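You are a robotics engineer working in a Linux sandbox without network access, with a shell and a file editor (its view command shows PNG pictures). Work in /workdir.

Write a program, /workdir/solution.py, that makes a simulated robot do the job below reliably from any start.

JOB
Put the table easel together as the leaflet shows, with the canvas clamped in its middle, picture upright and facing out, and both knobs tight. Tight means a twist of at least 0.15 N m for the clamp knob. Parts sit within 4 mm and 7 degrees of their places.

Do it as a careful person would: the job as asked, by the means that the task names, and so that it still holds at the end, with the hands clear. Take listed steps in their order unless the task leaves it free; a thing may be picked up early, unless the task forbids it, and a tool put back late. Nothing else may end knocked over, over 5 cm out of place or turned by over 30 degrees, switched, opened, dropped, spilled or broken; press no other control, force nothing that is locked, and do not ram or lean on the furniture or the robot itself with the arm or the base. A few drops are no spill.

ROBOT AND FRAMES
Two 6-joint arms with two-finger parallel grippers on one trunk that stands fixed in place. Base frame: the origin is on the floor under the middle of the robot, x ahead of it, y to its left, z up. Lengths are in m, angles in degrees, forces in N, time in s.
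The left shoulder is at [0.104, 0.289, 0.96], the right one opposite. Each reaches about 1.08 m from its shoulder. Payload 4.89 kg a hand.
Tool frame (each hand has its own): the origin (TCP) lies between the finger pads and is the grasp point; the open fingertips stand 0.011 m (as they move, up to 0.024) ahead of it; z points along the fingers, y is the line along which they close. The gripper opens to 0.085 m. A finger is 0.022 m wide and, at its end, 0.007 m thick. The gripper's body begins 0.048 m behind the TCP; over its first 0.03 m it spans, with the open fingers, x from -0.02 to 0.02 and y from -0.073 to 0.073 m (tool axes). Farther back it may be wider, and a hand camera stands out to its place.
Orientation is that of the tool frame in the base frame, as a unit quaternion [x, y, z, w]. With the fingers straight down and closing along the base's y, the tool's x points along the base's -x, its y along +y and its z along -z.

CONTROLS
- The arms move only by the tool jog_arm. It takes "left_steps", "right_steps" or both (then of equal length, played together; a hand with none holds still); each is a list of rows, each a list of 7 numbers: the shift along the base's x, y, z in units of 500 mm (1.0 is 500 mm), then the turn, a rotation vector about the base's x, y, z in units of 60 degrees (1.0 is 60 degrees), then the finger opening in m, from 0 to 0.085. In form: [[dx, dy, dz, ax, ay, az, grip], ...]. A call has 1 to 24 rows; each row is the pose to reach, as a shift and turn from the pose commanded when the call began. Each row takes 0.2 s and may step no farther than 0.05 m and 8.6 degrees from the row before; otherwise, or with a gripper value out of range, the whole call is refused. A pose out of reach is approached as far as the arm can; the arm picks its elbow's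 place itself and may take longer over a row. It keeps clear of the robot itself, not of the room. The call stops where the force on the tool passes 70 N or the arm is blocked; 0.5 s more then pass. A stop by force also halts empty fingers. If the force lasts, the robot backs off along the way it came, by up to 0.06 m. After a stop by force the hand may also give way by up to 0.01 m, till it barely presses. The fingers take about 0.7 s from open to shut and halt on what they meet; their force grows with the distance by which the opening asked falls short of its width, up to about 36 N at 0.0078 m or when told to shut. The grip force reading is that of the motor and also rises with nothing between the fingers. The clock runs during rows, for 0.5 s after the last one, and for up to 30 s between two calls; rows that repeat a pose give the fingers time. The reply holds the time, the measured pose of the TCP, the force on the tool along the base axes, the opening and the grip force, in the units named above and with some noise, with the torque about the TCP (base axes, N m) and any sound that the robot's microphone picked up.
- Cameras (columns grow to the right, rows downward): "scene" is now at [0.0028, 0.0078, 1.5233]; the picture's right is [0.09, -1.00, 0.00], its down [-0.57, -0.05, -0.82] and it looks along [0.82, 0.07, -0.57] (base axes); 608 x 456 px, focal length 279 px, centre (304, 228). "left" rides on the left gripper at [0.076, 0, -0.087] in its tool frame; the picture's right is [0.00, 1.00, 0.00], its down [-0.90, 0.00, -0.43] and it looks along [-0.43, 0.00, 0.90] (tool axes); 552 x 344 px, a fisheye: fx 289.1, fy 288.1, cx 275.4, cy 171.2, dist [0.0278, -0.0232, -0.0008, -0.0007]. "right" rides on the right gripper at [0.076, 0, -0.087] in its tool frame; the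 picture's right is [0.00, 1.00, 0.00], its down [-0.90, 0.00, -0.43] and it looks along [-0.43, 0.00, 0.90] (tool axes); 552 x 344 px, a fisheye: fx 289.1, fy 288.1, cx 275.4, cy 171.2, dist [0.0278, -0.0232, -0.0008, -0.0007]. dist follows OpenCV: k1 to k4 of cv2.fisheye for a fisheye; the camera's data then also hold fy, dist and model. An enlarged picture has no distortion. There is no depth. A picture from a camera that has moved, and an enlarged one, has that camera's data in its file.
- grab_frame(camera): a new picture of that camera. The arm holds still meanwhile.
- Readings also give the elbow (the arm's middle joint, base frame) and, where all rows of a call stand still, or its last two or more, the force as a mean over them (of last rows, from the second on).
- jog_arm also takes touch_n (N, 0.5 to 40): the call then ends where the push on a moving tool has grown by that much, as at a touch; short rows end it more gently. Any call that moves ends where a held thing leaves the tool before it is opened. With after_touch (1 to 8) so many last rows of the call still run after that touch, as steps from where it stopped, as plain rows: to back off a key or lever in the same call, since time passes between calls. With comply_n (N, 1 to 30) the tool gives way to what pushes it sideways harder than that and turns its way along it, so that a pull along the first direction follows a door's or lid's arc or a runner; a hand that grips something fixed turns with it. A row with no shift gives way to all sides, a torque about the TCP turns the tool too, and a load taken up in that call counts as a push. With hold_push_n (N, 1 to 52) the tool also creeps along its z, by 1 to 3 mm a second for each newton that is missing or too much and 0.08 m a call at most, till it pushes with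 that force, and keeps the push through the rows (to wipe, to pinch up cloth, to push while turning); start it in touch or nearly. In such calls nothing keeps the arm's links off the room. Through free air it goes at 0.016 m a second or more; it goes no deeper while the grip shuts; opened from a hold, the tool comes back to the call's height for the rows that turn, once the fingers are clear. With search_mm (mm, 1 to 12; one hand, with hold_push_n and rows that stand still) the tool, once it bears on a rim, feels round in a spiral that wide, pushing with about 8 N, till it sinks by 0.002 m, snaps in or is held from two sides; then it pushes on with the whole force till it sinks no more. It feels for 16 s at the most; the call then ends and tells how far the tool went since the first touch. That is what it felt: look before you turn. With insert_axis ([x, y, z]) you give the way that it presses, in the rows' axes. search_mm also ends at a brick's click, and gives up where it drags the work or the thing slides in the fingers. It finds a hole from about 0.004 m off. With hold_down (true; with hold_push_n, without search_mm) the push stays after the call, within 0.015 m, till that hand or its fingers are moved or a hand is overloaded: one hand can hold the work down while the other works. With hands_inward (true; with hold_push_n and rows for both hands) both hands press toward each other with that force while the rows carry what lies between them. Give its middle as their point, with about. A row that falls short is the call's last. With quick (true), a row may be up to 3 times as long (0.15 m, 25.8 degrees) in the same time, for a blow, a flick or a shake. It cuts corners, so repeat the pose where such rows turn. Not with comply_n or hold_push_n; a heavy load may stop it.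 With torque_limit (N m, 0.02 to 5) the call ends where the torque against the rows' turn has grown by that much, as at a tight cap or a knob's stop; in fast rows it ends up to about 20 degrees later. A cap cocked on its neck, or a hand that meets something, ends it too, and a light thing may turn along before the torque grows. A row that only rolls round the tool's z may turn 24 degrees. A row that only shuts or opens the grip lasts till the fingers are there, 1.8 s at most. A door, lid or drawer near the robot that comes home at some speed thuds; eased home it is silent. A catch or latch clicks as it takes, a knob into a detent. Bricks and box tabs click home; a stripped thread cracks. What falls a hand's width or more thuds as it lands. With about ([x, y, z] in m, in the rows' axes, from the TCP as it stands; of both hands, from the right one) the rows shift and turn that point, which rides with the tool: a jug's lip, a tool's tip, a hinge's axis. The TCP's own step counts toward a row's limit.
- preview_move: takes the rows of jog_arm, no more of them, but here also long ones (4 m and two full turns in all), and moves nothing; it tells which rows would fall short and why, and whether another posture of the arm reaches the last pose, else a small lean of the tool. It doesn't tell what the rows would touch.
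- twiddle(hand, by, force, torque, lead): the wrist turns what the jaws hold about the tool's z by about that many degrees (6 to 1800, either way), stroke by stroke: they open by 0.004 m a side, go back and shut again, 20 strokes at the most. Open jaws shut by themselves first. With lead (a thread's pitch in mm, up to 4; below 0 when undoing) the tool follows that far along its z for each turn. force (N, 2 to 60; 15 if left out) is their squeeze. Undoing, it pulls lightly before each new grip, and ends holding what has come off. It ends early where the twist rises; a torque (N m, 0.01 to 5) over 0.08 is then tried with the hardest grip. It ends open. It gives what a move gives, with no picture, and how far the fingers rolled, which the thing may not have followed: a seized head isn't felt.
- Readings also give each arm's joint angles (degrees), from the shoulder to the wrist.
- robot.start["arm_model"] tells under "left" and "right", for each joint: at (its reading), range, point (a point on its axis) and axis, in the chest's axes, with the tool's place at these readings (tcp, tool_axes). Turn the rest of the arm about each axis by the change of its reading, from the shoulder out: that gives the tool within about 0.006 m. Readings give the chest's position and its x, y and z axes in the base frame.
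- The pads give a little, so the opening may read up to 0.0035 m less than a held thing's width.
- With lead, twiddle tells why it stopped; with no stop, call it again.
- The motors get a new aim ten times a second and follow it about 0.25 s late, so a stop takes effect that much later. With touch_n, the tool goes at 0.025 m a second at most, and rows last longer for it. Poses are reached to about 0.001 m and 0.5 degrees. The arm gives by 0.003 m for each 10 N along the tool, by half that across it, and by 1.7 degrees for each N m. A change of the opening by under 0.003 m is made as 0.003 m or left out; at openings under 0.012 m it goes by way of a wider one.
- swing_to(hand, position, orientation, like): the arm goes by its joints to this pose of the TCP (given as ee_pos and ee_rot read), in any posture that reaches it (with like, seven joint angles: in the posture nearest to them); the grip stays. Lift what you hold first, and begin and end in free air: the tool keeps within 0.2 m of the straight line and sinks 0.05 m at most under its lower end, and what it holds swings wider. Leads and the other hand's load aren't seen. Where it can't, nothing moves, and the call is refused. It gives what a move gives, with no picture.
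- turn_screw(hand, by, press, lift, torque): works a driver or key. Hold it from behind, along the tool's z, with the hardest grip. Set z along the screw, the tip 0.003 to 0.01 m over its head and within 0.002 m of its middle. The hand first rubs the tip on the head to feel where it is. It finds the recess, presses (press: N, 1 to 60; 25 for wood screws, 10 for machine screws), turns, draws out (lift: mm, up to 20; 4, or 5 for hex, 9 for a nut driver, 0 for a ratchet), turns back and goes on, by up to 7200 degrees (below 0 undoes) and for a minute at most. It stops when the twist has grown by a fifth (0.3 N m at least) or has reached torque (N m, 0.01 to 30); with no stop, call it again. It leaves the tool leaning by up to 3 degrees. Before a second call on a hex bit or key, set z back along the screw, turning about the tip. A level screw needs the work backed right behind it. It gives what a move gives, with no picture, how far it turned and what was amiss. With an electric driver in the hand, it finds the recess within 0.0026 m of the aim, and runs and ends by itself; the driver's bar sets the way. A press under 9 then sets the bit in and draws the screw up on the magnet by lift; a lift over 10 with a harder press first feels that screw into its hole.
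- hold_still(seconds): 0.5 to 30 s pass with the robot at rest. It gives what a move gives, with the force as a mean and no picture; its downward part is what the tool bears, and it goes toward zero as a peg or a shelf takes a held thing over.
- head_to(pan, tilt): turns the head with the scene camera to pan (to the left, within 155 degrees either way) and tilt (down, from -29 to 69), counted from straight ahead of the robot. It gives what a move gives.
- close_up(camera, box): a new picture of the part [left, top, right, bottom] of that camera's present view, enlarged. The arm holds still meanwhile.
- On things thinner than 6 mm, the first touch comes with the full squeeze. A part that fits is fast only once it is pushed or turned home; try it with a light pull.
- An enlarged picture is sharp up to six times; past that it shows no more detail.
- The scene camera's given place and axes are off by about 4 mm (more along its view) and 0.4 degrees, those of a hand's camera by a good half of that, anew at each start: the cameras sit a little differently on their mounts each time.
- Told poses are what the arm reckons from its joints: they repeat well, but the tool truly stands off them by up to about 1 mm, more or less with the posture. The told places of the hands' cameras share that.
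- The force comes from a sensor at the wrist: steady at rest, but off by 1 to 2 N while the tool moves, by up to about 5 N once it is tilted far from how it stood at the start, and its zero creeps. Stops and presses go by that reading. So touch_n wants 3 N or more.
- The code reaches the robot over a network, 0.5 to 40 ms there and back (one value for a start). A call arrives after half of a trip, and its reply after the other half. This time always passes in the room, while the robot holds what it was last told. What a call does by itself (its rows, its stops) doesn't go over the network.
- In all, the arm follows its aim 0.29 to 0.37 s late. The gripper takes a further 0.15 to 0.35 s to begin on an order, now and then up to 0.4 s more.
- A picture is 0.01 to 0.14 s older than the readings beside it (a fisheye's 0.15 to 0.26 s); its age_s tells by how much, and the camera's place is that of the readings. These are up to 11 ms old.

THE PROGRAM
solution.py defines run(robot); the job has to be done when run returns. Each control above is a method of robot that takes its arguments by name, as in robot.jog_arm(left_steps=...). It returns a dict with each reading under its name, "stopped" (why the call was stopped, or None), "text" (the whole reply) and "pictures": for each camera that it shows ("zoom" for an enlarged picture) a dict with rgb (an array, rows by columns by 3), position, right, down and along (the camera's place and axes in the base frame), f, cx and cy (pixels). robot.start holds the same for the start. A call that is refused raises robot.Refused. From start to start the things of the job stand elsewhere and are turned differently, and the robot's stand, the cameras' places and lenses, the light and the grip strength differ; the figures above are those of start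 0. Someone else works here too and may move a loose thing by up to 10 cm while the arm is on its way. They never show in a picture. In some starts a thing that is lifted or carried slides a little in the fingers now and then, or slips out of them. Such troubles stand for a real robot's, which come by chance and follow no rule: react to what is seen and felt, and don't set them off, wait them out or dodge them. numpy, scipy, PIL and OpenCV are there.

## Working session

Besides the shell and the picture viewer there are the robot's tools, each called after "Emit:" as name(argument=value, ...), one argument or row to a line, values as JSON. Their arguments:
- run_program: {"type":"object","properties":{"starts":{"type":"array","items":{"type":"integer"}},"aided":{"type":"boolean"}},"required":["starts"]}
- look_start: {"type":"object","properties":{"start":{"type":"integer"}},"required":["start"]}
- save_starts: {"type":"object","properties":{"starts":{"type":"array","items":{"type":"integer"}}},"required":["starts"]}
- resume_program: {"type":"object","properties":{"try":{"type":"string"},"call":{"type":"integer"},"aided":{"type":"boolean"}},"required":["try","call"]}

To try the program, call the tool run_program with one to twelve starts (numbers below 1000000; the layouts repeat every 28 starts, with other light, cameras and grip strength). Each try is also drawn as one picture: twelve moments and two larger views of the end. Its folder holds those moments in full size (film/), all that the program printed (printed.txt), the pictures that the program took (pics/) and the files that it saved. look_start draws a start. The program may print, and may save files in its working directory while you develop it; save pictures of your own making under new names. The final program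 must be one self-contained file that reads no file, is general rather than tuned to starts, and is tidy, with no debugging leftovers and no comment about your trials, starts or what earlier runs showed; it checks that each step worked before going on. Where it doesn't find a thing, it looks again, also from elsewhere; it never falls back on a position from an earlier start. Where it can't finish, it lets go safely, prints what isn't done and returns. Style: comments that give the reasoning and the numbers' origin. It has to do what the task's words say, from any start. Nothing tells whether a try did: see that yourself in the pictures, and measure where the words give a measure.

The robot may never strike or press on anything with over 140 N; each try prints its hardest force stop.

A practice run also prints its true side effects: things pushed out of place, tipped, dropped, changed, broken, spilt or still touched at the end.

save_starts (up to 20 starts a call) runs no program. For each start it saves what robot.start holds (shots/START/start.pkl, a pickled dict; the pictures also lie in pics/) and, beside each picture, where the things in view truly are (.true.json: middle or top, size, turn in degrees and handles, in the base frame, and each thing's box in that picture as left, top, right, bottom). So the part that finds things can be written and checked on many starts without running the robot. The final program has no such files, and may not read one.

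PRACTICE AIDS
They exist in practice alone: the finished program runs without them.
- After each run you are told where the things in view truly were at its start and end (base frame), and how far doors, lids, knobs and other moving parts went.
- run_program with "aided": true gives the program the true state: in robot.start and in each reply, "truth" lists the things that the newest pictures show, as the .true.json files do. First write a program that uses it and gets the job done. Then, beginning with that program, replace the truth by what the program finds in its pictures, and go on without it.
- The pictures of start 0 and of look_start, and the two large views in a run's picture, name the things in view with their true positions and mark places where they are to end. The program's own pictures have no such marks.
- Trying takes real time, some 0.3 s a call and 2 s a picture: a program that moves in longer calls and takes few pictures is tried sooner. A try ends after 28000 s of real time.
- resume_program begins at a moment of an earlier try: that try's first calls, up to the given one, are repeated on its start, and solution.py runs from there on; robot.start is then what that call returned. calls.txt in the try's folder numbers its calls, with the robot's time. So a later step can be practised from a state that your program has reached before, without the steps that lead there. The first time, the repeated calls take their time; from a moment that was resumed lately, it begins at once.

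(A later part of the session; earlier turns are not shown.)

```bash
cd /workdir/dev; cat s7_handle.py
```

```text
# ---------------------------------------------------------------------------
# Taking parts up and passing them from hand to hand
#
# The easel is too far away for a hand to come at it from above, so the flat
# parts must be held from the front, by faces on which they lie. The hands pass
# each part on until one has it in a grasp that suits its place.
# ---------------------------------------------------------------------------

PLAY = 14 * MM          # how much wider than a part the fingers open round it
LET_GO = 8 * MM         # ... and to leave it
STANDOFFS = (0, 0.012, 0.025, 0.04, 0.06)      # places on a hand's straight way in, m from the grasp
LIFT = 0.035            # frees any part from its holder
# Where a part is out of reach square on: degrees by which the hand may be turned and tipped.
# A standing canvas can tip by 9 degrees in its rack; a lying part can turn on the table.
SKEWS = {True: ([(0, 0)], [(0, -4), (0, 4)], [(0, -7), (0, 7)]),
         False: ([(0, 0)], [(-10, 0), (10, 0)], [(-20, 0), (20, 0)])}


class Grasp:
    """A pinch, and the tool's pose in the part's frame.

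    With askew, the hand is put at that pose instead, wider open, and the closing
    fingers turn the part into the grasp.
    """

    def __init__(self, pinch, tool, cost=0.0, askew=None, play=PLAY, twin=np.eye(4)):
        self.pinch, self.tool, self.cost, self.twin = pinch, tool, cost, twin
        self.entry = tool if askew is None else askew
        self.opening = round(min(WIDE_OPEN, pinch.width + play), 3)

    def balls(self, standoffs=(0,), opening=None):
        """The open hand, in the part's frame."""
        return np.vstack([placed_balls(self.entry @ pose(-standoff * Z),
                                       hand_balls(opening or self.opening))
                          for standoff in standoffs])

    def jam(self):
        """How much wider the part is between the pads' edges as long as it hasn't turned."""
        skew = np.radians(angle(self.tool[:3, 1], self.entry[:3, 1]))
        return self.pinch.width * (1 / np.cos(skew) - 1) + 22 * MM * np.tan(skew)

    def turned(self, twin):
        """The same grasp on a part that is turned into itself."""
        return Grasp(self.pinch, twin @ self.tool, self.cost, twin=twin)


def grasp_at(pinch, spot, approach, closing, bite, cost=0.0):
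    """The grasp whose fingertips reach bite mm past spot (mm), coming along approach."""
    tool = frame(np.array(spot) * MM, approach, closing)
    return Grasp(pinch, tool @ pose((bite * MM - fingertip(pinch.width)) * Z), cost)


def pad_margin(points, tip):
    """How far points (in the tool's frame) lie within the outline of the pads, 22 by 36 mm."""
    depth = tip - points[:, 2]
    return np.min([11 * MM - np.abs(points[:, 0]), depth, 36 * MM - depth], axis=0)


@functools.lru_cache(maxsize=None)
def all_grasps(kind):
    """Grasps all over a kind of part, the surest first."""
    grasps, reach = [], np.linalg.norm(kind.corners - kind.middle, axis=1).max()
    for pinch in kind.pinches:
        tip, half = fingertip(pinch.width), pinch.size / 2
        inset = np.maximum(half - 7 * MM, 0)
        spots = [np.linspace(-h, h, 1 + 2 * round(h / (15 * MM))) if h > 7.5 * MM else (0,)
                 for h in inset]
        centre = apply(inv(pinch.at), kind.middle)
        for x, z, lean, bite in itertools.product(*spots, range(0, 360, 15), (2, 4, 8, 13)):
            tool = pose((x, 0, z)) @ turn(Y, lean) @ pose((bite * MM - tip) * Z)
            touched = pinch.face[pad_margin(apply(inv(tool), pinch.face), tip) > 0]
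            # A wide patch of contact near the part's middle holds it best against turning.
            patch = np.linalg.norm(touched - touched.mean(0), axis=1).mean()
            lever = np.hypot(*(touched.mean(0) - centre)[::2])
            depth = tip - apply(inv(tool), touched.mean(0))[2]
            cost = (0.2 * reach + 0.5 * lever) / (4 * patch) + 4 * MM / depth
            for roll in (0, 180):
                grasp = Grasp(pinch, pinch.at @ tool @ turn(Z, roll), cost)
                shut = grasp.balls(opening=round(pinch.width, 4) + 4 * MM)
                if kind.solids.clearance(shut) > 1.5 * MM:
                    grasps.append(grasp)
    return sorted(grasps, key=lambda grasp: grasp.cost)


def side_by_side(one, other, room):
    """Whether two hands can hold a part at once, and each come from free air and go there."""
    if angle(one.tool[:3, 2], other.tool[:3, 2]) < 55:
        return False
    return all(ball_clearance(staying.balls(), going.balls([standoff])) > room + 4 * standoff ** 2
               for standoff in STANDOFFS for staying, going in ((one, other), (other, one)))


def meeting(rig, part, grasps, count=6000):
    """Where to hold a part for both hands to have it by these grasps, or None.

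    That is low over the front of the board, so that a part that slips stays on the table.
    """
    places = np.tile(np.eye(4), (count, 1, 1))
    places[:, :3, :3] = Rotation.random(count, random_state=RANDOM).as_matrix()
    spots = RANDOM.uniform((-0.11, -0.3, 0.09), (-0.02, 0.05, 0.22), (count, 3))
    places[:, :3, 3] = apply(rig.board.place, spots) - places[:, :3, :3] @ part.kind.middle
    joints = {hand: solve_arm(hand, places @ grasp.tool) for hand, grasp in grasps.items()}
    far = np.abs(spots[:, 1] - apply(inv(rig.board.place), part.middle())[1])
    costs = 10 * spots[:, 2] - 8 * spots[:, 0] + 2 * far + (1 - places[:, 2, 2])
    for hand, grasp in grasps.items():
        costs += strain(joints[hand]) + strain(solve_arm(hand, places @ grasp.tool @ shift(z=-70)))
    solids = rig.solids(but=[part])
    for i in in_order(costs, 150):
        links = [arm_at(hand, joints[hand][i])[1] for hand in grasps]
        hands = [placed_balls(places[i], grasp.balls(STANDOFFS[::4])) for grasp in grasps.values()]
        if (solids.clearance(np.vstack([*links, *hands, placed_balls(places[i], part.kind.balls)]))
                > 25 * MM and ball_clearance(links[0], np.vstack([links[1], hands[1]])) > 25 * MM
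                and ball_clearance(links[1], hands[0]) > 25 * MM):
            return places[i]
    return None


def relay(rig, part, hand, grasp, wanted, count):
    """So many passes, each a (grasp, place), that bring a held part into a wanted grasp; or None."""
    taker, tries = OTHER[hand], 0
    if not wanted[taker if count % 2 else hand]:
        return None
    room = min(6 * MM, 0.1 * part.kind.size.max())
    for option in wanted[taker] if count == 1 else all_grasps(part.kind)[:2500]:
        if not side_by_side(grasp, option, room):
            continue
        later = [] if count == 1 else relay(rig, part, taker, option, wanted, count - 1)
        if later is not None:
            place = meeting(rig, part, {hand: grasp, taker: option})
            if place is not None:
                return [(option, place), *later]
        tries += 1
        if tries > (10 if count == 1 else 150):
            break
    return None


def way_in(part, hand, grasp, solids):
    """Room that the hand has at a grasp on a lying part, and the direction to come in from."""
    tool = part.place @ grasp.entry
    for way in (unit(Z - share * tool[:3, 2]) for share in (0, 1, 100)):
        tools = [moved(tool, way * standoff) for standoff in STANDOFFS]
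        joints = solve_arm(hand, np.array([*tools, moved(tool, LIFT * Z)]))
        if np.isnan(joints).any():
            continue
        coming = np.vstack([placed_balls(T, hand_balls(grasp.opening)) for T in tools])
        room = solids.clearance(np.vstack([coming, placed_balls(tool, hand_balls(grasp.pinch.width))]))
        if (room > 1.5 * MM and solids.clearance(arm_at(hand, joints[0])[1]) > 3 * MM
                and part.kind.solids.clearance(placed_balls(inv(part.place), coming)) > 1.5 * MM):
            return room, way
    return None


def pick_options(rig, part, hand, grasps, skew, most):
    """The best of these grasps that the hand can take where the part lies: (cost, grasp, way).

    skew: by how many degrees the hand is turned about the vertical and tipped toward a pad,
    round the spot under the fingertips.
    """
    if not grasps:
        return []
    tools = part.place @ np.array([grasp.tool for grasp in grasps])
    pivots = tools[:, :3, 3] + 0.015 * tools[:, :3, 2]
    pivots[:, 2] = part.corners()[:, 2].min()
    spins = Rotation.from_rotvec(skew[0] * Z + skew[1] * np.cross(Z, tools[:, :3, 1]), degrees=True)
    tools[:, :3, :3] = spins.as_matrix() @ tools[:, :3, :3]
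    tools[:, :3, 3] = pivots + spins.apply(tools[:, :3, 3] - pivots)
    costs = strain(solve_arm(hand, tools)) + [grasp.cost for grasp in grasps] + 0.5 * tools[:, 2, 2]
    costs += rig.whim * RANDOM.random(len(costs))
    # No finger can get under a part, and no hand can come up from below.
    costs[(np.abs(tools[:, 2, 1]) > 0.6) | (tools[:, 2, 2] > 0.05)] = np.inf
    solids, options = rig.solids(but=[part]), []
    for i in in_order(costs, 2500):
        grasp = Grasp(grasps[i].pinch, grasps[i].tool, 0, inv(part.place) @ tools[i],
                      3 * PLAY if any(skew) else PLAY)
        if solids.clearance(placed_balls(part.place, grasp.balls())) > 1.5 * MM:
            found = way_in(part, hand, grasp, solids)
            if found:
                options.append((costs[i] + max(0, 1 - found[0] / (4 * MM)), grasp, found[1]))
                if len(options) == most:
                    break
    return sorted(options, key=lambda option: option[0])


def choose_pick(rig, part, wanted, most_passes):
    """Grasp, way in and hand for taking the part up, and the fewest passes to follow; or None."""
    standing = np.ptp(part.corners()[:, 2]) > 0.1
    for skews in SKEWS[standing]:
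        direct = [(*option, hand) for hand in SIDE for skew in skews
                  for option in pick_options(rig, part, hand, wanted[hand], skew, 5)]
        if direct:
            return *min(direct, key=lambda option: option[0])[1:], []
        if not most_passes:
            break
        options = {hand: sorted((option for skew in skews for option in
                                 pick_options(rig, part, hand, all_grasps(part.kind), skew, 40)),
                                key=lambda option: option[0]) for hand in SIDE}
        for count, hand in itertools.product(range(1, most_passes + 1), SIDE):
            for _, grasp, way in options[hand][:40 if count == 1 else 4]:
                passes = relay(rig, part, hand, Grasp(grasp.pinch, grasp.tool), wanted, count)
                if passes:
                    return grasp, way, hand, passes
    return None


def judge_hold(part, solids, hand, pinch, roll, numbers):
    """The cost of a hold and its grasp. What isn't feasible costs the more the farther it is from it.

    numbers: where on the pinch the fingertips are (mm, twice); by how many degrees the hand is
    turned about the vertical, leant over, and tipped toward a pad.
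    """
    at, tip, back = part.place @ pinch.at, fingertip(pinch.width), inv(part.place)
    spot, normal = apply(at, np.array([numbers[0], 0, numbers[1]]) * MM), roll * at[:3, 1]
    spin = Rotation.from_euler("ZYX", numbers[2:], degrees=True).as_matrix()
    tool = frame(spot, -Z, normal) @ pose(axes=spin) @ pose(-tip * Z)
    q = solve_arm(hand, tool)
    if np.isnan(q).any():
        return np.inf, None
    faces = [apply(inv(tool) @ at, pinch.face + side * pinch.width / 2 * Y) for side in (-1, 1)]
    bite = min(pad_margin(face, tip).max() for face in faces)
    if bite <= 0:
        return np.inf, None
    square = frame(spot, tool[:3, 2] - normal * (tool[:3, 2] @ normal), normal) @ pose(-tip * Z)
    spanned = 2 * max(np.abs(face[pad_margin(face, tip) > 0, 1]).max() for face in faces)
    grasp = Grasp(pinch, back @ square, 0, back @ tool, spanned - pinch.width + PLAY)
    shut = placed_balls(tool, hand_balls(pinch.width))
    room = min(solids.clearance(np.vstack([placed_balls(part.place, grasp.balls()), shut])),
               part.kind.solids.clearance(grasp.balls()),
               solids.clearance(arm_at(hand, q)[1]) / 2)
    skew, lever = angle(tool[:3, 1], normal), np.linalg.norm(spot - part.middle())
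    return (strain(q) + (skew / 25) ** 2 + 10 * lever + 2 * np.exp(-(bite - 3 * MM) / (2.5 * MM))
            + 2 * np.exp(min(10, -(room - 2 * MM) / (1.5 * MM)))), grasp


def any_hold(rig, part):
    """Grasp, way in and hand for a part that lies so awkwardly that it is first to be moved.

    Holds are drawn at random, and the best ones are varied by less and less.
    """
    pinches = [pinch for pinch in part.kind.pinches if abs((part.place @ pinch.at)[2, 1]) < 0.7]
    if not pinches:
        raise Setback(f"the {part.kind.name} lies flat, and no finger can get under it")
    solids, judged, drawn = rig.solids(but=[part]), [], []
    for k in range(6000):
        pinch = pinches[k % len(pinches)]
        numbers = RANDOM.uniform(-1, 1, 5) * (*(pinch.size / 2 / MM + 10), 45, 70, 15)
        drawn.append((RANDOM.choice(list(SIDE)), pinch, RANDOM.choice((-1, 1)), numbers))
    for spread in np.geomspace(4, 0.5, 8):
        judged += [(*judge_hold(part, solids, *hold), hold) for hold in drawn]
        judged = sorted(judged, key=lambda entry: entry[0])[:20]
        drawn = [(*hold[:3], hold[3] + spread * RANDOM.normal(size=5) * (1, 1, 2, 2, 2))
                 for _, _, hold in judged for _ in range(15)]
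    for cost, grasp, (hand, *_) in judged:
        found = cost < 12 and way_in(part, hand, grasp, solids)
        if found:
            return grasp, found[1], hand
    raise Setback(f"no grasp for the {part.kind.name}")


def take(rig, hand, part, grasp):
    """Shuts the fingers on the part and checks by their opening that they have it."""
    rig.set_fingers(hand, 0)
    if not -4.5 * MM < rig.width(hand) - grasp.pinch.width < 6 * MM + grasp.jam():
        rig.set_fingers(hand, grasp.opening)
        return False
    # The pads square the part up and centre it; only its place along them is as it was seen.
    error = inv(grasp.entry) @ inv(part.place) @ rig.tool(hand)
    slide = pose(error[:3, 3] * (1, 0, 1)) @ turn(Y, rotation_between(np.eye(4), error)[1])
    part.hand, part.grasp = hand, Grasp(grasp.pinch, grasp.tool @ slide)
    return True


def see_lying(rig, hand, part, near, mm):
    """Fits a part that lies on the table to a picture from the hand, and returns that view."""
    corners = part.corners()
    view = rig.snap(hand, np.clip(np.vstack([corners + 0.012, corners - 0.012]),
                                  near - 0.11, near + 0.11))
    before = part.place
    reach = np.linalg.norm(part.kind.corners - part.kind.middle, axis=1).max()
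    fit([view], [part], rig.seen(), [Doubt([part], (mm, mm, 0.7), (0.5, 0.5, mm * MM / reach * 40))])
    share, count = support([view], [part], rig.seen())
    if share < 0.45 or count < 20:
        part.place = before
        raise Setback(f"the {part.kind.name} isn't where it was")
    part.rested = part.place
    return view


def is_mouth(view, end, world):
    """Whether an end of the cup (a pose, z outward) is the open one; None if it doesn't show well."""
    round_, out = np.radians(np.arange(0, 360, 7.5))[:, None], np.arange(0, 23.1, 0.25) * MM
    spokes = apply(end, np.dstack([out * np.cos(round_), out * np.sin(round_), 0 * out * round_]))
    spokes = spokes[view.shows(spokes[:, -17], world)]
    if len(spokes) < 30 or angle(view.place[:3, 3] - end[:3, 3], end[:3, 2]) > 55:
        return None
    # Each tone is set against those 2 mm farther in and out. The mouth has a light rim, 18 to 21 mm
    # out, and streaks within 14 mm: together 0.55 or more over the grain. The bottom has 0.25 at most.
    tones = view.sample(view.tones, view.project(spokes)[0]).mean(2)
    inward, outward = tones[:, 8:-8] - tones[:, :-16], tones[:, 8:-8] - tones[:, 16:]
    rim = np.median(np.minimum(inward, outward)[:, -13:].max(1))
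    streaks = np.median(np.abs(inward + outward)[:, :48].max(1))
    return rim + streaks > 0.38 + 3 * view.grain


def find_mouth(rig, cup):
    """Looks at an end of the cup, the nearer one first, and turns the cup's place over if need be."""
    hand, ends = hand_for(rig, cup.middle()), {True: shift(z=CUP_HEIGHT), False: turn(X, 180)}
    nearer = bool(cup.place[:3, 2] @ (Z - 0.7 * X) > 0)
    for taken_for_mouth in (nearer, not nearer, nearer):
        end = cup.place @ ends[taken_for_mouth]
        if end[2, 2] < -0.3:
            continue
        with contextlib.suppress(Short):
            rig.watch(hand, cube(end[:3, 3] + 0.01 * end[:3, 2], 10), 0.3 * X - 0.6 * Z - end[:3, 2])
            view = see_lying(rig, hand, cup, cup.middle(), 2)
            mouth = is_mouth(view, cup.place @ ends[taken_for_mouth], rig.seen())
            if mouth is not None:
                if mouth != taken_for_mouth:
                    cup.place = cup.rested = cup.place @ flips(CUP)[1]
                return


def pick_up(rig, part, wanted, most_passes):
    """Takes the part up. Returns the passes that are planned for it, or None if there is no plan."""
    grasp, way, hand, passes = (choose_pick(rig, part, wanted, most_passes)
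                                or (*any_hold(rig, part), None))
    above = moved(part.place @ grasp.entry, way * STANDOFFS[-1])
    make_way(rig, hand, above)
    rig.ready_fingers(hand, grasp.opening)
    rig.travel(hand, above)
    see_lying(rig, hand, part, (part.place @ grasp.entry)[:3, 3], 3)
    rig.glide(hand, moved(part.place @ grasp.entry, way * STANDOFFS[2]))
    if rig.glide(hand, part.place @ grasp.entry, 3, touch_n=5) or not take(rig, hand, part, grasp):
        rig.glide(hand, moved(rig.tool(hand), way * STANDOFFS[-1]))
        raise Setback(f"the {hand} hand didn't get the {part.kind.name}")
    if rig.glide(hand, moved(rig.tool(hand), LIFT * Z), 5):
        raise Setback(f"the lift of the {part.kind.name} was stopped")
    excess = rig.width(hand) - grasp.pinch.width
    if min(excess, grasp.jam()) > 1.5 * MM and part.kind is not CANVAS:
        # Friction keeps a broad part askew. That hold only serves to move it to a better place.
        askew = between(grasp.tool, grasp.entry, min(1, excess / grasp.jam()))
        part.grasp = part.grasp.turned(askew @ inv(grasp.tool))
        return None
    return passes


def make_way(rig, hand, tool):
    """Parks the other arm if it stands near where this one is or is to go."""
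    both = np.vstack([rig.body(hand), rig.body(hand, solve_arm(hand, tool))])
    if ball_clearance(both, rig.body(OTHER[hand])) < 0.06:
        rig.park(OTHER[hand])


def held_doubt(rig, part, mm, degrees):
    """A held part can slide along the pads and turn between them, and hardly otherwise."""
    pads = rig.tool(part.hand) @ pose((fingertip(part.grasp.pinch.width) - 10 * MM) * Z)
    return Doubt([part], (mm, 0.7, mm), (0.7, degrees, 0.7), pads)


def see_held(rig, part, views, mates=(), doubts=()):
    """Fits a held part, and the things that it is to meet, to the views."""
    things, world = [part, *mates], rig.seen()
    start = [(member, member.place) for member in world + views]
    results = []
    for mm, degrees in ((2, 2), (7, 9)):
        for member, place in start:
            member.place = place
        for doubt in doubts:
            doubt.step = np.zeros(6)
        fit(views, things, world, [held_doubt(rig, part, mm, degrees), *doubts])
        results.append((support(views, [part], world)[0], [member.place for member, _ in start]))
        if results[-1][0] > 0.7:
            break
    share, places = max(results, key=lambda result: result[0])
    for (member, _), place in zip(start, places):
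        member.place = place
    part.grasp = Grasp(part.grasp.pinch, inv(part.place) @ rig.tool(part.hand))
    return share


def hand_over(rig, part, grasp, place):
    """Passes the part to the other hand, unless it has slid so that the hands would meet."""
    giver, taker = part.hand, OTHER[part.hand]
    make_way(rig, giver, place @ part.grasp.tool)
    rig.travel(giver, place @ part.grasp.tool)
    rig.ready_fingers(taker, grasp.opening)
    rig.travel(taker, part.place @ grasp.tool @ pose(-STANDOFFS[-1] * Z))
    views = [rig.snap(hand, np.vstack([part.corners(), cube(part.middle(), 25)]))
             for hand in (taker, giver)]
    if see_held(rig, part, views, doubts=[camera_doubt(views[1])]) < 0.5:
        raise Setback(f"the {part.kind.name} isn't seen in the fingers")
    if not side_by_side(part.grasp, grasp, 0):
        return
    rig.glide(taker, part.place @ grasp.tool @ pose(-STANDOFFS[-1] * Z), rest=0)
    given = part.grasp
    if rig.glide(taker, part.place @ grasp.tool, 3, touch_n=5) or not take(rig, taker, part, grasp):
        rig.glide(taker, rig.tool(taker) @ pose(-STANDOFFS[-1] * Z))
        raise Setback(f"the {taker} hand didn't get the {part.kind.name}")
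    rig.set_fingers(giver, given.opening)
    rig.glide(giver, rig.aim[giver] @ pose(-STANDOFFS[-1] * Z), 10)


def resting_places(rig, part, most):
    """Free patches of the board on which a held part can be laid, as flat as the grasp allows."""
    hand, kind, count = part.hand, part.kind, 12000
    ground = Ground(rig.board.place, [thing for thing in rig.seen() if thing is not part])
    spots = RANDOM.uniform((-0.13, -0.36), (0.05, 0.3), (count, 2))
    places = ground.lay(kind, spots, lying_spins(kind, count))
    joints = solve_arm(hand, places @ part.grasp.tool)
    heights = (places[:, :3, :3] @ kind.middle + places[:, :3, 3])[:, 2]
    costs = strain(joints) + strain(solve_arm(hand, shift(z=40) @ places @ part.grasp.tool))
    solids, others = rig.solids(), rig.solids(but=[rig.board, rig.room])
    opening = part.grasp.pinch.width + LET_GO
    free = (places[i] for i in in_order(costs + 200 * heights, count)
            if others.clearance(placed_balls(places[i], kind.balls)) > 30 * MM
            and solids.clearance(rig.body(hand, joints[i], opening, load=False)) > MM)
    return list(itertools.islice(free, most))


def set_down(rig, part, wanted=None):
    """Lays a held part down, if it can be done so that a wanted grasp is within easy reach."""
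    hand, places = part.hand, resting_places(rig, part, 15)
    if not places:
        raise Setback(f"no room to lay the {part.kind.name} down")
    handy = (place for passes in (0, 1) for place in places
             if wanted and choose_pick(rig, Thing(part.kind, place), wanted, passes))
    tool = next(handy, places[0]) @ part.grasp.tool
    make_way(rig, hand, shift(z=40) @ tool)
    rig.travel(hand, shift(z=40) @ tool)
    rig.glide(hand, shift(z=12) @ tool, 3, touch_n=6)
    rig.glide(hand, shift(z=-10) @ tool, 1, touch_n=4)
    let_go(rig, part)


def let_go(rig, part):
    hand, part.hand, part.rested = part.hand, None, part.place
    open_and_leave(rig, hand)


def open_and_leave(rig, hand):
    rig.set_fingers(hand, rig.width(hand) + LET_GO)
    rig.glide(hand, rig.aim[hand] @ shift(z=-40), 8)


def suits(grasp, wanted):
    """Whether a grasp is near enough to one of those wanted."""
    gaps = (gap(grasp.tool, other.tool) for other in wanted)
    return any(distance < 6 * MM and degrees < 9 for distance, degrees in gaps)


def fetch(rig, part, wanted):
    """Brings the part into one of the grasps that are wanted for either hand.

    A part that lies awkwardly is first laid down in a better place. For a small round part
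    that is also surer than a second pass.
    """
    most, passes = 1 if part.kind.round else 3, []
    for _ in range(9):
        if not part.hand:
            passes = pick_up(rig, part, wanted, most)
        giver = part.hand
        if passes is not None:
            if suits(part.grasp, wanted[giver]):
                return
            if not (passes and side_by_side(part.grasp, passes[0][0], MM)):
                plans = (relay(rig, part, giver, part.grasp, wanted, 1 + more) for more in range(most))
                passes = next(filter(None, plans), None)
        if passes:
            hand_over(rig, part, *passes[0])
            passes = passes[1:] if part.hand != giver else []
        elif part.kind is CANVAS:           # laid flat, it couldn't be taken again
            break
        else:
            set_down(rig, part, wanted)
            locate(rig, part, part.place)
            most = 3
    raise Setback(f"the {part.kind.name} can't be brought into a useful grasp")
```

```bash
cd /workdir/dev; cat s0_head.py s2_parts.py s6_survey.py; cat dbg.py
```

```text
"""Puts the table easel together, in the order of its leaflet."""
import contextlib
import functools
import itertools

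import cv2
import numpy as np
from scipy.spatial.distance import cdist
from scipy.spatial.transform import Rotation

MM = 0.001
X, Y, Z = np.eye(3)
RANDOM = np.random.default_rng(0)


# ---------------------------------------------------------------------------
# Poses (4 x 4 matrices, lengths in m, angles in degrees)
# ---------------------------------------------------------------------------

def unit(v):
    v = np.asarray(v, float)
    return v / np.linalg.norm(v, axis=-1, keepdims=True)


def pose(place=(0, 0, 0), axes=np.eye(3)):
    T = np.eye(4)
    T[:3, :3], T[:3, 3] = axes, place
    return T


def shift(x=0.0, y=0.0, z=0.0):
    """A shift given in mm."""
    return pose(np.array([x, y, z]) * MM)


def turn(axis, degrees):
    return pose(axes=Rotation.from_rotvec(unit(axis) * degrees, degrees=True).as_matrix())


def frame(place, z, y):
    """The pose with this z axis whose y axis is nearest to y."""
    z = unit(z)
    y = unit(y - z * np.dot(y, z))
    return pose(place, np.column_stack([np.cross(y, z), y, z]))


def inv(T):
    return pose(-T[:3, :3].T @ T[:3, 3], T[:3, :3].T)


def apply(T, points):
    return np.asarray(points) @ T[:3, :3].T + T[:3, 3]


def moved(T, by):
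    """T shifted along the axes that it is given in."""
    return pose(T[:3, 3] + by, T[:3, :3])


def twist(step):
    """A small motion: a shift and a rotation vector (radians)."""
    return pose(step[:3], Rotation.from_rotvec(step[3:]).as_matrix())


def rotation_between(A, B):
    """The rotation vector (degrees) that takes A's axes to B's."""
    return Rotation.from_matrix(B[:3, :3] @ A[:3, :3].T).as_rotvec(degrees=True)


def gap(A, B):
    """Distance (m) and angle (degrees) between two poses."""
    return np.linalg.norm(A[:3, 3] - B[:3, 3]), np.linalg.norm(rotation_between(A, B))


def between(A, B, share):
    spin = Rotation.from_rotvec(rotation_between(A, B) * share, degrees=True).as_matrix()
    return pose(A[:3, 3] + share * (B[:3, 3] - A[:3, 3]), spin @ A[:3, :3])


def angle(a, b):
    return np.degrees(np.arccos(np.clip(unit(a) @ unit(b), -1, 1)))


# ---------------------------------------------------------------------------
# The kit and its table. All sizes are in mm, measured by triangulation in
# enlarged pictures. Each part is drawn as it sits in the easel: x to the back,
# y to the left, z up along the uprights.
# ---------------------------------------------------------------------------

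BOARD_HEIGHT = 0.742                        # the parts board's top over the floor, m
TABLE = -12                                 # the table's top, from the board's top
SPAN = 55                                   # from the easel's middle to each upright
BLOCK = shift(51.6, 0, 65.3) @ turn(Y, 10)  # top of the base's leaning block, between its sockets
CUP_RECESS = shift(-22.2, 0, 21)            # middle of the recess's rim in the base
SOCKET_DEPTH, RECESS_DEPTH = 40, 9
UPRIGHT_LENGTH, STUD_END, PEG_HOLE = 274.2, 300, 78
PEG_HEAD, PEG_PIN = 18, 22
BAR = 16                                    # thickness of the ledge and the clamp without the lip
CANVAS_HEIGHT, RAIL_THICKNESS, KNOB_HEIGHT, CUP_HEIGHT = 130, 12, 16, 42
ALONG_HOLE = turn(Y, -90)                   # turns a z axis to point out of an upright's front


class Pinch:
    """Two opposite faces that the pads can take.

    at: their middle, with y from one face to the other; size: their extent along at's x and z.
    """

    def __init__(self, width, at, size):
        self.width, self.at, self.size = width * MM, at, np.array(size) * MM
        xs, zs = (np.arange(1 - extent / 2, extent / 2, 2) for extent in size)
        self.face = np.array(list(itertools.product(xs, (0,), zs))) * MM    # points midway between them


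def box_pinch(axis, xs, ys, zs):
    span = np.array([xs, ys, zs], float)
    at = shift(*span.mean(1)) @ (turn(Z, 90), np.eye(4), turn(X, 90))[axis]
    size = np.abs(at[:3, :3].T @ np.ptp(span, axis=1))
    return Pinch(size[1], at, size[[0, 2]])


def round_pinches(radius, zs, by_ends):
    """A cylinder is taken across any diameter, on a strip 4 mm wide, or by its two ends."""
    middle, length = shift(z=np.mean(zs)), zs[1] - zs[0]
    pinches = [Pinch(2 * radius, middle @ turn(Z, a), (4, length)) for a in range(0, 180, 15)]
    if by_ends:
        pinches.append(Pinch(by_ends, shift(z=zs[1] - by_ends / 2) @ turn(X, 90), (radius, radius)))
    return pinches


class Kind:
    """A sort of part: its shape, where it can be taken, and the turns that leave it the same."""

    def __init__(self, name, shape, pinches=(), turns=(0,)):
        self.name, self.shape, self.pinches = name, shape, pinches
        self.twins = [turn(Z, a) for a in turns]
        self.round = len(turns) > 2
        self.corners = shape.corners()
        self.middle = (self.corners.min(0) + self.corners.max(0)) / 2
        self.size = np.ptp(self.corners, axis=0)
        self.solids = Solids([(shape, np.eye(4))])

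    def balls(self):
        return self.shape.balls()


def bar_with_lip(name, half_length, plain, lipped, lip):
    """The ledge and the clamp: a bar with two slots and a lip along its front.

    plain, lipped and lip are the heights of its two faces and of the lip's edge.
    """
    front, inner, back, ys = -32.5, -25.7, 16.1, (-half_length, half_length)
    shape = Shape().box((front, back), ys, (0, BAR), edges=False)
    shape.box((front, inner), ys, sorted((plain, lip)), edges=False)
    profile = [(front, plain), (back, plain), (back, lipped), (inner, lipped), (inner, lip),
               (front, lip)]
    for (x, z), (next_x, next_z) in zip(profile, profile[1:] + profile[:1]):
        shape.line((x, ys[0], z), (x, ys[1], z))
        for y in ys:
            shape.line((x, y, z), (next_x, y, next_z))
    for y, z in itertools.product((-SPAN, SPAN), (0, BAR)):
        shape.rect((-7.9, 7.9), (y - 11.9, y + 11.9), z)
    return Kind(name, shape, [box_pinch(0, (front, back), ys, (0, BAR)),
                              box_pinch(2, (front, inner), ys, sorted((plain, lip))),
                              box_pinch(2, (inner + 3, back), ys, (0, BAR))])


def kinds():
    any_turn = range(0, 360, 15)

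    board = Shape().box((-160, 160), (-410, 410), (TABLE, 0))
    board.box((-135, -105), (-75, 75), (0, 28))                     # holder of the pegs
    board.box((9.3, 24.7), (-320, -220), (0, 7))                    # batten for the clamp
    for xs in ((88.5, 100.2), (119.8, 131.5)):                      # rack of the canvas
        board.box(xs, (-330, -230), (0, 22))
    for x in (-75, 75):                                             # battens under the uprights
        board.box((x - 6, x + 6), (125, 225), (0, 8))
    for xs in ((-63.5, -54), (126.5, 136)):                         # cleats round the base
        board.box(xs, (-20, 20), (0, 8))
    for ys in ((-106.7, -97.2), (97.2, 106.7)):
        board.box((16, 56), ys, (0, 8))

    base = Shape().box((-52.1, 124.7), (-94.9, 94.9), (1, 21))
    base.box((-18, 18), (-84.9, 84.9), (-50, 0), BLOCK).ring(20.5, 0, CUP_RECESS)
    for y in (-SPAN, SPAN):
        base.rect((-7.15, 7.15), (y - 11.2, y + 11.2), 0, BLOCK)

    wood = (-7, 7), (-11, 11), (0, UPRIGHT_LENGTH)
    upright = Shape().outline(*wood).cylinder(2.8, (UPRIGHT_LENGTH, STUD_END - 1), rims=())
    upright.ring(1.85, STUD_END)
    # The peg's hole is chamfered; the solid is thinner there so as not to hide the inner rim.
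    for half, zs in ((7, (0, PEG_HOLE - 6)), (6, (PEG_HOLE - 6, PEG_HOLE + 6)),
                     (7, (PEG_HOLE + 6, UPRIGHT_LENGTH))):
        upright.box((-half, half), wood[1], zs, edges=False)
    for side, (radius, depth) in itertools.product((-1, 1), ((4.5, 7), (3.7, 6.2))):
        upright.ring(radius, side * depth, shift(z=PEG_HOLE) @ ALONG_HOLE)

    peg = Shape().cylinder(7, (0, PEG_HEAD)).cylinder(3.5, (0.8 - PEG_PIN, 0), rims=())
    peg.ring(2.9, -PEG_PIN)                                         # the pin's tip is chamfered

    bar = (-11, 11), (-75, 75), (0, RAIL_THICKNESS)
    rail = Shape().box(*bar)
    for y, z in itertools.product((-SPAN, SPAN), (0, RAIL_THICKNESS)):
        rail.ring(3.75, z, shift(y=y))

    sheet = (-8, 8), (-80, 80), (0, CANVAS_HEIGHT)
    knob = Shape().cylinder(13.75, (5, KNOB_HEIGHT)).cylinder(8, (0, 5))     # twelve-sided in truth
    knob.ring(3.2, KNOB_HEIGHT).ring(3.2, 0)
    return (Kind("board", board), Kind("base", base),
            Kind("upright", upright, [box_pinch(axis, *wood) for axis in (1, 0)], (0, 180)),
            Kind("peg", peg, round_pinches(7, (0, PEG_HEAD), None)
                 + round_pinches(3.5, (1 - PEG_PIN, 0), None), any_turn),
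            bar_with_lip("ledge", 100, 0, BAR, 23),
            Kind("canvas", Shape().box(*sheet), [box_pinch(0, *sheet)]),
            bar_with_lip("clamp", 78, BAR, 0, -7),
            Kind("top rail", rail, [box_pinch(axis, *bar) for axis in (0, 2)], (0, 180)),
            Kind("knob", knob, round_pinches(13.75, (5, KNOB_HEIGHT), KNOB_HEIGHT), any_turn),
            Kind("cup", Shape().cylinder(20, (0, CUP_HEIGHT)).ring(18.7, CUP_HEIGHT),
                 round_pinches(20, (0, CUP_HEIGHT), CUP_HEIGHT), any_turn))


BOARD, BASE, UPRIGHT, PEG, LEDGE, CANVAS, CLAMP, RAIL, KNOB, CUP = kinds()

# Where the board's holders present the parts, from the middle of its top. These
# are first guesses: each part is looked at before it is taken.
PRESENTED = [(BASE, shift()),
             (UPRIGHT, shift(-150, 145, 15) @ turn(Y, 90)),
             (UPRIGHT, shift(-150, 205, 15) @ turn(Y, 90)),
             (PEG, shift(-120, -50, 28)), (PEG, shift(-120, 50, 28)),
             (LEDGE, shift(-30, 284.3) @ turn(Z, 90)),
             (CANVAS, shift(110, -280)),
             (RAIL, shift(-30, 365) @ turn(Z, 90))]

# Where loose parts may lie, and how high they reach while it isn't known where.
AREA = (-186, 330), (-520, 450)
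UNKNOWN = Shape().box(*AREA, (0, 45), edges=False)


def surroundings():
    """What else stands about the board and is to be kept clear of."""
    shape = Shape()
    box = functools.partial(shape.box, edges=False)
    box((-187, 385), (-1300, 450), (-80, TABLE))                    # table
    box((380, 600), (-1300, 1300), (-80, 1200))                     # wall
    box((-900, 385), (480, 1300), (-80, 60))                        # side table, laden
    for ys in ((5, 440), (-1260, -820)):                            # leaning leaflets
        box((0, 15), ys, (0, 310), shift(166, 0, TABLE) @ turn(Y, 27))
    box((-162, 162), (-1300, -433), (TABLE, 1))                     # the other kit's board
    box((-42, -18), (-500, -472), (0, 46))                          # ... and its parts
    box((48, 92), (-510, -442), (0, 72))
    box((-135, 95), (-1300, -534), (0, 102))
    return Kind("room", shape)


ROOM = surroundings()


# ---------------------------------------------------------------------------
# Finding the board and calibrating the cameras on it
# ---------------------------------------------------------------------------

def plan_view(view, centre, half_size, height, cell):
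    """The picture laid on a level plane: colours on a grid of cells, rows along x."""
    xs, ys = (np.arange(-half, half, cell) + middle for half, middle in zip(half_size, centre))
    grid = np.stack([*np.meshgrid(xs, ys, indexing="ij"), np.full((len(xs), len(ys)), height)], -1)
    pixels, _ = view.project(grid)
    inside = ((pixels > 0) & (pixels < view.size - 1)).all(-1)
    return grid, view.sample(view.rgb, pixels), inside


def guess_board(view):
    """The board's pose, roughly, from the pattern of beech-coloured parts on it."""
    cell = 4 * MM
    grid, colours, inside = plan_view(view, (0.85, 0.2), (0.5, 0.8), BOARD_HEIGHT + 0.018, cell)
    warmth = np.where(inside, np.log((colours[..., 0] + 8) / (colours[..., 2] + 8)), 0)
    spots = np.mgrid[-0.2:0.2:cell, -0.45:0.45:cell].transpose(1, 2, 0)
    wood = Solids([(BOARD.shape, shift())] + [(kind.shape, at) for kind, at in PRESENTED
                                              if kind is not CANVAS])
    flat = np.column_stack([spots.reshape(-1, 2), np.tile((0.01, 0), (spots[..., 0].size, 1))])
    pattern = (wood.distances(flat) < 0).reshape(spots.shape[:2]).astype(np.float32)
    matches = []
    for yaw in np.arange(-30, 30.1, 2):
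        spin = cv2.getRotationMatrix2D((pattern.shape[1] / 2, pattern.shape[0] / 2), yaw, 1)
        scores = cv2.matchTemplate(warmth.astype(np.float32),
                                   cv2.warpAffine(pattern, spin, pattern.shape[::-1]),
                                   cv2.TM_CCOEFF_NORMED)
        row, column = np.unravel_index(scores.argmax(), scores.shape)
        matches.append((scores.max(), yaw, *(grid[row, column, :2] - spots[0, 0])))
    _, yaw, x, y = max(matches)
    return pose((x, y, BOARD_HEIGHT)) @ turn(Z, yaw)


def find_board(rig):
    """Sets the board and the parts in its holders, as the head camera sees them."""
    parts = [Thing(kind) for kind, _ in PRESENTED]
    fixed = [rig.board, *parts]
    table = np.array(list(itertools.product((0.6, 1.1), (-0.3, 0.65), (BOARD_HEIGHT,))))
    for pan, tilt in ((10, 42), (-10, 35), (30, 50)):
        rig.reading = rig.robot.head_to(pan=pan, tilt=tilt)
        rig.reading = rig.robot.hold_still(seconds=0.5)
        rig.head = camera_pose(rig.robot.grab_frame(camera="scene")["pictures"]["scene"])
        view = rig.snap("scene", table)
        rig.board.place = guess_board(view)
        for part, (_, at) in zip(parts, PRESENTED):
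            part.place = rig.board.place @ at
        fit([view], fixed, fixed, [Doubt(fixed, (8, 8, 4), (0.3, 0.3, 1.5), rig.board.place)])
        if support([view], parts[:1], fixed)[0] > 0.4:
            rig.things, rig.easel = parts, parts[:1]
            return
    raise Setback("the parts board wasn't found")


def calibrate(rig):
    """Finds how each camera really sits, and with that the true places of board and parts.

    A camera's offset turns with the hand while the board stays, so views from
    several sides and rolls tell the two apart. Returns the views of the board's free half.
    """
    board = rig.board
    # Spot (mm on the board), direction of view, the picture's right, and reach of the picture.
    shots = {"left": [((-30, 290, 10), (0.5, 0, -1), Y, 95), ((-20, 130, 20), (0.4, -0.8, -1), X, 95),
                      ((0, 0, 30), (1, -0.3, -0.7), -Z, 95), ((0, 30, 30), (0.5, -0.3, -1), Y, 95)],
             "right": [((0, -20, 30), (0.7, 1, -1), -X, 95), ((-10, -20, 30), (1, 0.4, -0.7), Y, 95),
                       ((-40, -280, 0), (0.1, 0, -1), -Y, 160), ((50, -260, 30), (1, 0, -0.8), Z, 120),
                       ((190, -270, 0), (0.1, 0.6, -1), None, 140)]}
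    views = []
    for hand, wanted in shots.items():
        views += [rig.look_over(hand, apply(board.place, np.array(spot) * MM), reach, direction, roll)
                  for spot, direction, roll, reach in wanted]
        rig.park(hand)
    views += [rig.snap("scene", cube(apply(board.place, (0.03, y, 0)), (220, 170, 20)))
              for y in (0.28, 0, -0.28)]
    settle_cameras(rig, views)
    return views[6:9] + views[-1:]


def settle_cameras(rig, views):
    """Fits each view alone, then shares its offset out between the board and its camera."""
    fixed = rig.seen()
    alone = {}
    for view in views:
        start = view.place
        for mm in (6, 12):
            view.place, doubt = start, Doubt([view], mm, 0.4)
            fit([view], fixed, fixed, [doubt])
            if support([view], fixed, fixed)[0] > 0.6:
                doubt.narrow(0.5, 0.04)
                alone[view] = doubt
                break
    by_camera = {camera: [view for view in alone if view.camera == camera] for camera in rig.lenses}
    if min(map(len, by_camera.values())) < 2:
        raise Setback("the pictures don't agree with the board")
    mounts = {camera: Doubt(own, *((5, 0.5) if camera == "scene" else (3, 0.3)))
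              for camera, own in by_camera.items()}
    doubts = [Doubt(fixed, (8, 8, 6), (0.3, 0.3, 0.7), rig.board.place), *mounts.values(),
              *alone.values()]
    for _ in range(2):
        refine(list(alone), fixed, fixed, doubts)
    for camera, doubt in mounts.items():
        rig.correction[camera] = rig.correction[camera] @ doubt.motion()


# ---- development only ----
import time as _time, pickle as _pickle
from PIL import Image as _Image
np.set_printoptions(suppress=True, precision=2, linewidth=200)
_n=[0]; _rig=[None]; SAVE=True; TOFILE=__name__!='solution'
def log(*a):
    r=_rig[0]
    line=f"[{r.reading['time'] if r else 0:.0f}s c{getattr(r,'calls',0)}] "+' '.join(map(str,a))
    if TOFILE: open('log.txt','a').write(line+'\n')
    else: print(line,flush=True)
def rel(T,B=None):
    B=_rig[0].board.place if B is None else B
    D=inv(B)@T; return f"{(D[:3,3]*1000).round(2)} r{Rotation.from_matrix(D[:3,:3]).as_rotvec(degrees=True).round(2)}"
def overlay(view,things,world):
    im=np.ascontiguousarray((255*(view.rgb/255)**0.8).astype(np.uint8))
    for t in things:
        p,_=t.kind.shape.edges(apply(inv(t.place),view.place[:3,3])); p=apply(t.place,p)[::2]
        for u in view.project(p[view.shows(p,world)])[0]: im[int(round(u[1])),int(round(u[0]))]=(0,255,0) if not t.hand else (0,255,255)
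    return im
_fit=fit
def fit(views,things,world,doubts):
    _fit(views,things,world,doubts)
    if SAVE:
        for v in views:
            if not hasattr(v,'tag'): v.tag='x'
            _Image.fromarray(overlay(v,things,world)).save(f'v{v.tag}.jpg',quality=92)
_snap=Rig.snap
def snap(self,camera,points):
    v=_snap(self,camera,points); _n[0]+=1; v.tag=f'{_n[0]:03d}_{camera}_c{self.calls}'; return v
Rig.snap=snap
class _Robot:
    def __init__(s,robot,rig): s._r=robot; s._rig=rig; s.start=robot.start; s.Refused=robot.Refused
    def __getattr__(s,name):
        f=getattr(s._r,name)
        def g(**kw):
            t=_time.time(); r=f(**kw); s._rig.calls+=1; s._rig.spent[name]=s._rig.spent.get(name,0)+_time.time()-t
            if 'truth' in r:
                s._rig.truth=r['truth']; s._rig.truths.append(r['truth'])
            if r.get('stopped'): log('STOP',name,r['stopped'][:160])
            for k in r:
                if 'sound' in k or 'hear' in k: log('SOUND',k,r[k])
            return r
        return g
_init=Rig.__init__
def init(self,robot):
    self.calls=0; self.spent={}; self.truths=[]; self.truth=robot.start.get('truth',[]); _rig[0]=self; _init(self,_Robot(robot,self))
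Rig.__init__=init
def save_state(rig,name='state.pkl'):
    st=dict(board=rig.board.place,correction=rig.correction,mount=rig.mount,head=rig.head,opening=rig.opening,aim=rig.aim,calls=rig.calls,
        lenses={c:{k:(v if k!='rgb' else np.zeros(v.shape,np.uint8)) for k,v in l.items()} for c,l in rig.lenses.items()},
        things=[(t.kind.name,t.place,t.hand,None if not t.hand else (t.grasp.tool,t.kind.pinches.index(t.grasp.pinch)),0) for t in rig.things])
    _pickle.dump(st,open(name,'wb')); log('saved',name)
def load_state(robot,path):
    st=_pickle.load(open(path,'rb')); robot.start['pictures']=st['lenses']; rig=Rig(robot); rig.searching=False
    for k in('correction','mount','head','opening','aim','calls'): setattr(rig,k,st[k])
    rig.board.place=st['board']; K={k.name:k for k in(BASE,UPRIGHT,PEG,LEDGE,CANVAS,CLAMP,RAIL,KNOB,CUP)}
    for n,p,h,g,f in st['things']:
        t=Thing(K[n],p); t.hand=h; pass
        if h: t.grasp=Grasp(t.kind.pinches[g[1]],g[0])
        rig.things.append(t)
    rig.easel=rig.things[:1]
    return rig
def mark_seated(rig,kinds):
    rig.easel=rig.things[:1]; out=[]; u=globals()['usable']; globals()['usable']=lambda *a:{'left':[Grasp(CANVAS.pinches[0],np.eye(4))]}
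    for seat in seats(rig):
        out.append(seat)
        if seat.part.kind in kinds: seat.part.seat=seat; rig.easel.append(seat.part)
    globals()['usable']=u
    return out
def record(rig,name,views,extra=None):
    if not SAVE: return
    st=dict(reading={k:v for k,v in rig.reading.items() if k not in('pictures','truth')},board=rig.board.place,extra=extra,
        things=[(t.kind.name,t.place,t.hand,None if not t.hand else (t.grasp.tool,t.kind.pinches.index(t.grasp.pinch)),0) for t in rig.things],
        views=[dict({k:v for k,v in vars(w).items() if k not in('rgb','tones')},png=cv2.imencode('.png',w.rgb.astype(np.uint8))[1]) for w in views])
    _pickle.dump(st,open(f'r{views[0].tag[:3]}_{name}.pkl','wb'))
def replay(path):
    import glob,os
    st=_pickle.load(open(path,'rb')); pics=sorted(glob.glob(os.path.dirname(path)+'/pics/*_zoom.png'))
    rig=Rig.__new__(Rig); _rig[0]=rig; rig.reading=st['reading']; rig.board=Thing(BOARD,st['board']); rig.room=Thing(ROOM); rig.things=[]
    K={k.name:k for k in(BASE,UPRIGHT,PEG,LEDGE,CANVAS,CLAMP,RAIL,KNOB,CUP)}
    for n,p,h,g,f in st['things']:
        t=Thing(K[n],p); t.hand=h; pass
        if h: t.grasp=Grasp(t.kind.pinches[g[1]],g[0])
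        rig.things.append(t)
    views=[]
    for d in st['views']:
        P=d['place']; v=View(d['camera'],dict(rgb=cv2.imdecode(d['png'],1),position=P[:3,3],right=P[:3,0],down=P[:3,1],along=P[:3,2],f=d['focal'],cx=d['centre'][0]+.5,cy=d['centre'][1]+.5),np.eye(4),d['robot_balls']); v.tag=d['tag']; views.append(v)
    return rig,views,st['extra']
_fit2=fit
def fit(views,things,world,doubts):
    if SAVE and hasattr(views[0],'tag') and not hasattr(views[0],'recorded'):
        views[0].recorded=True; record(_rig[0],things[0].kind.name.replace(' ','_'),views,[_rig[0].things.index(t) for t in things if t in _rig[0].things])
    _fit2(views,things,world,doubts)
```

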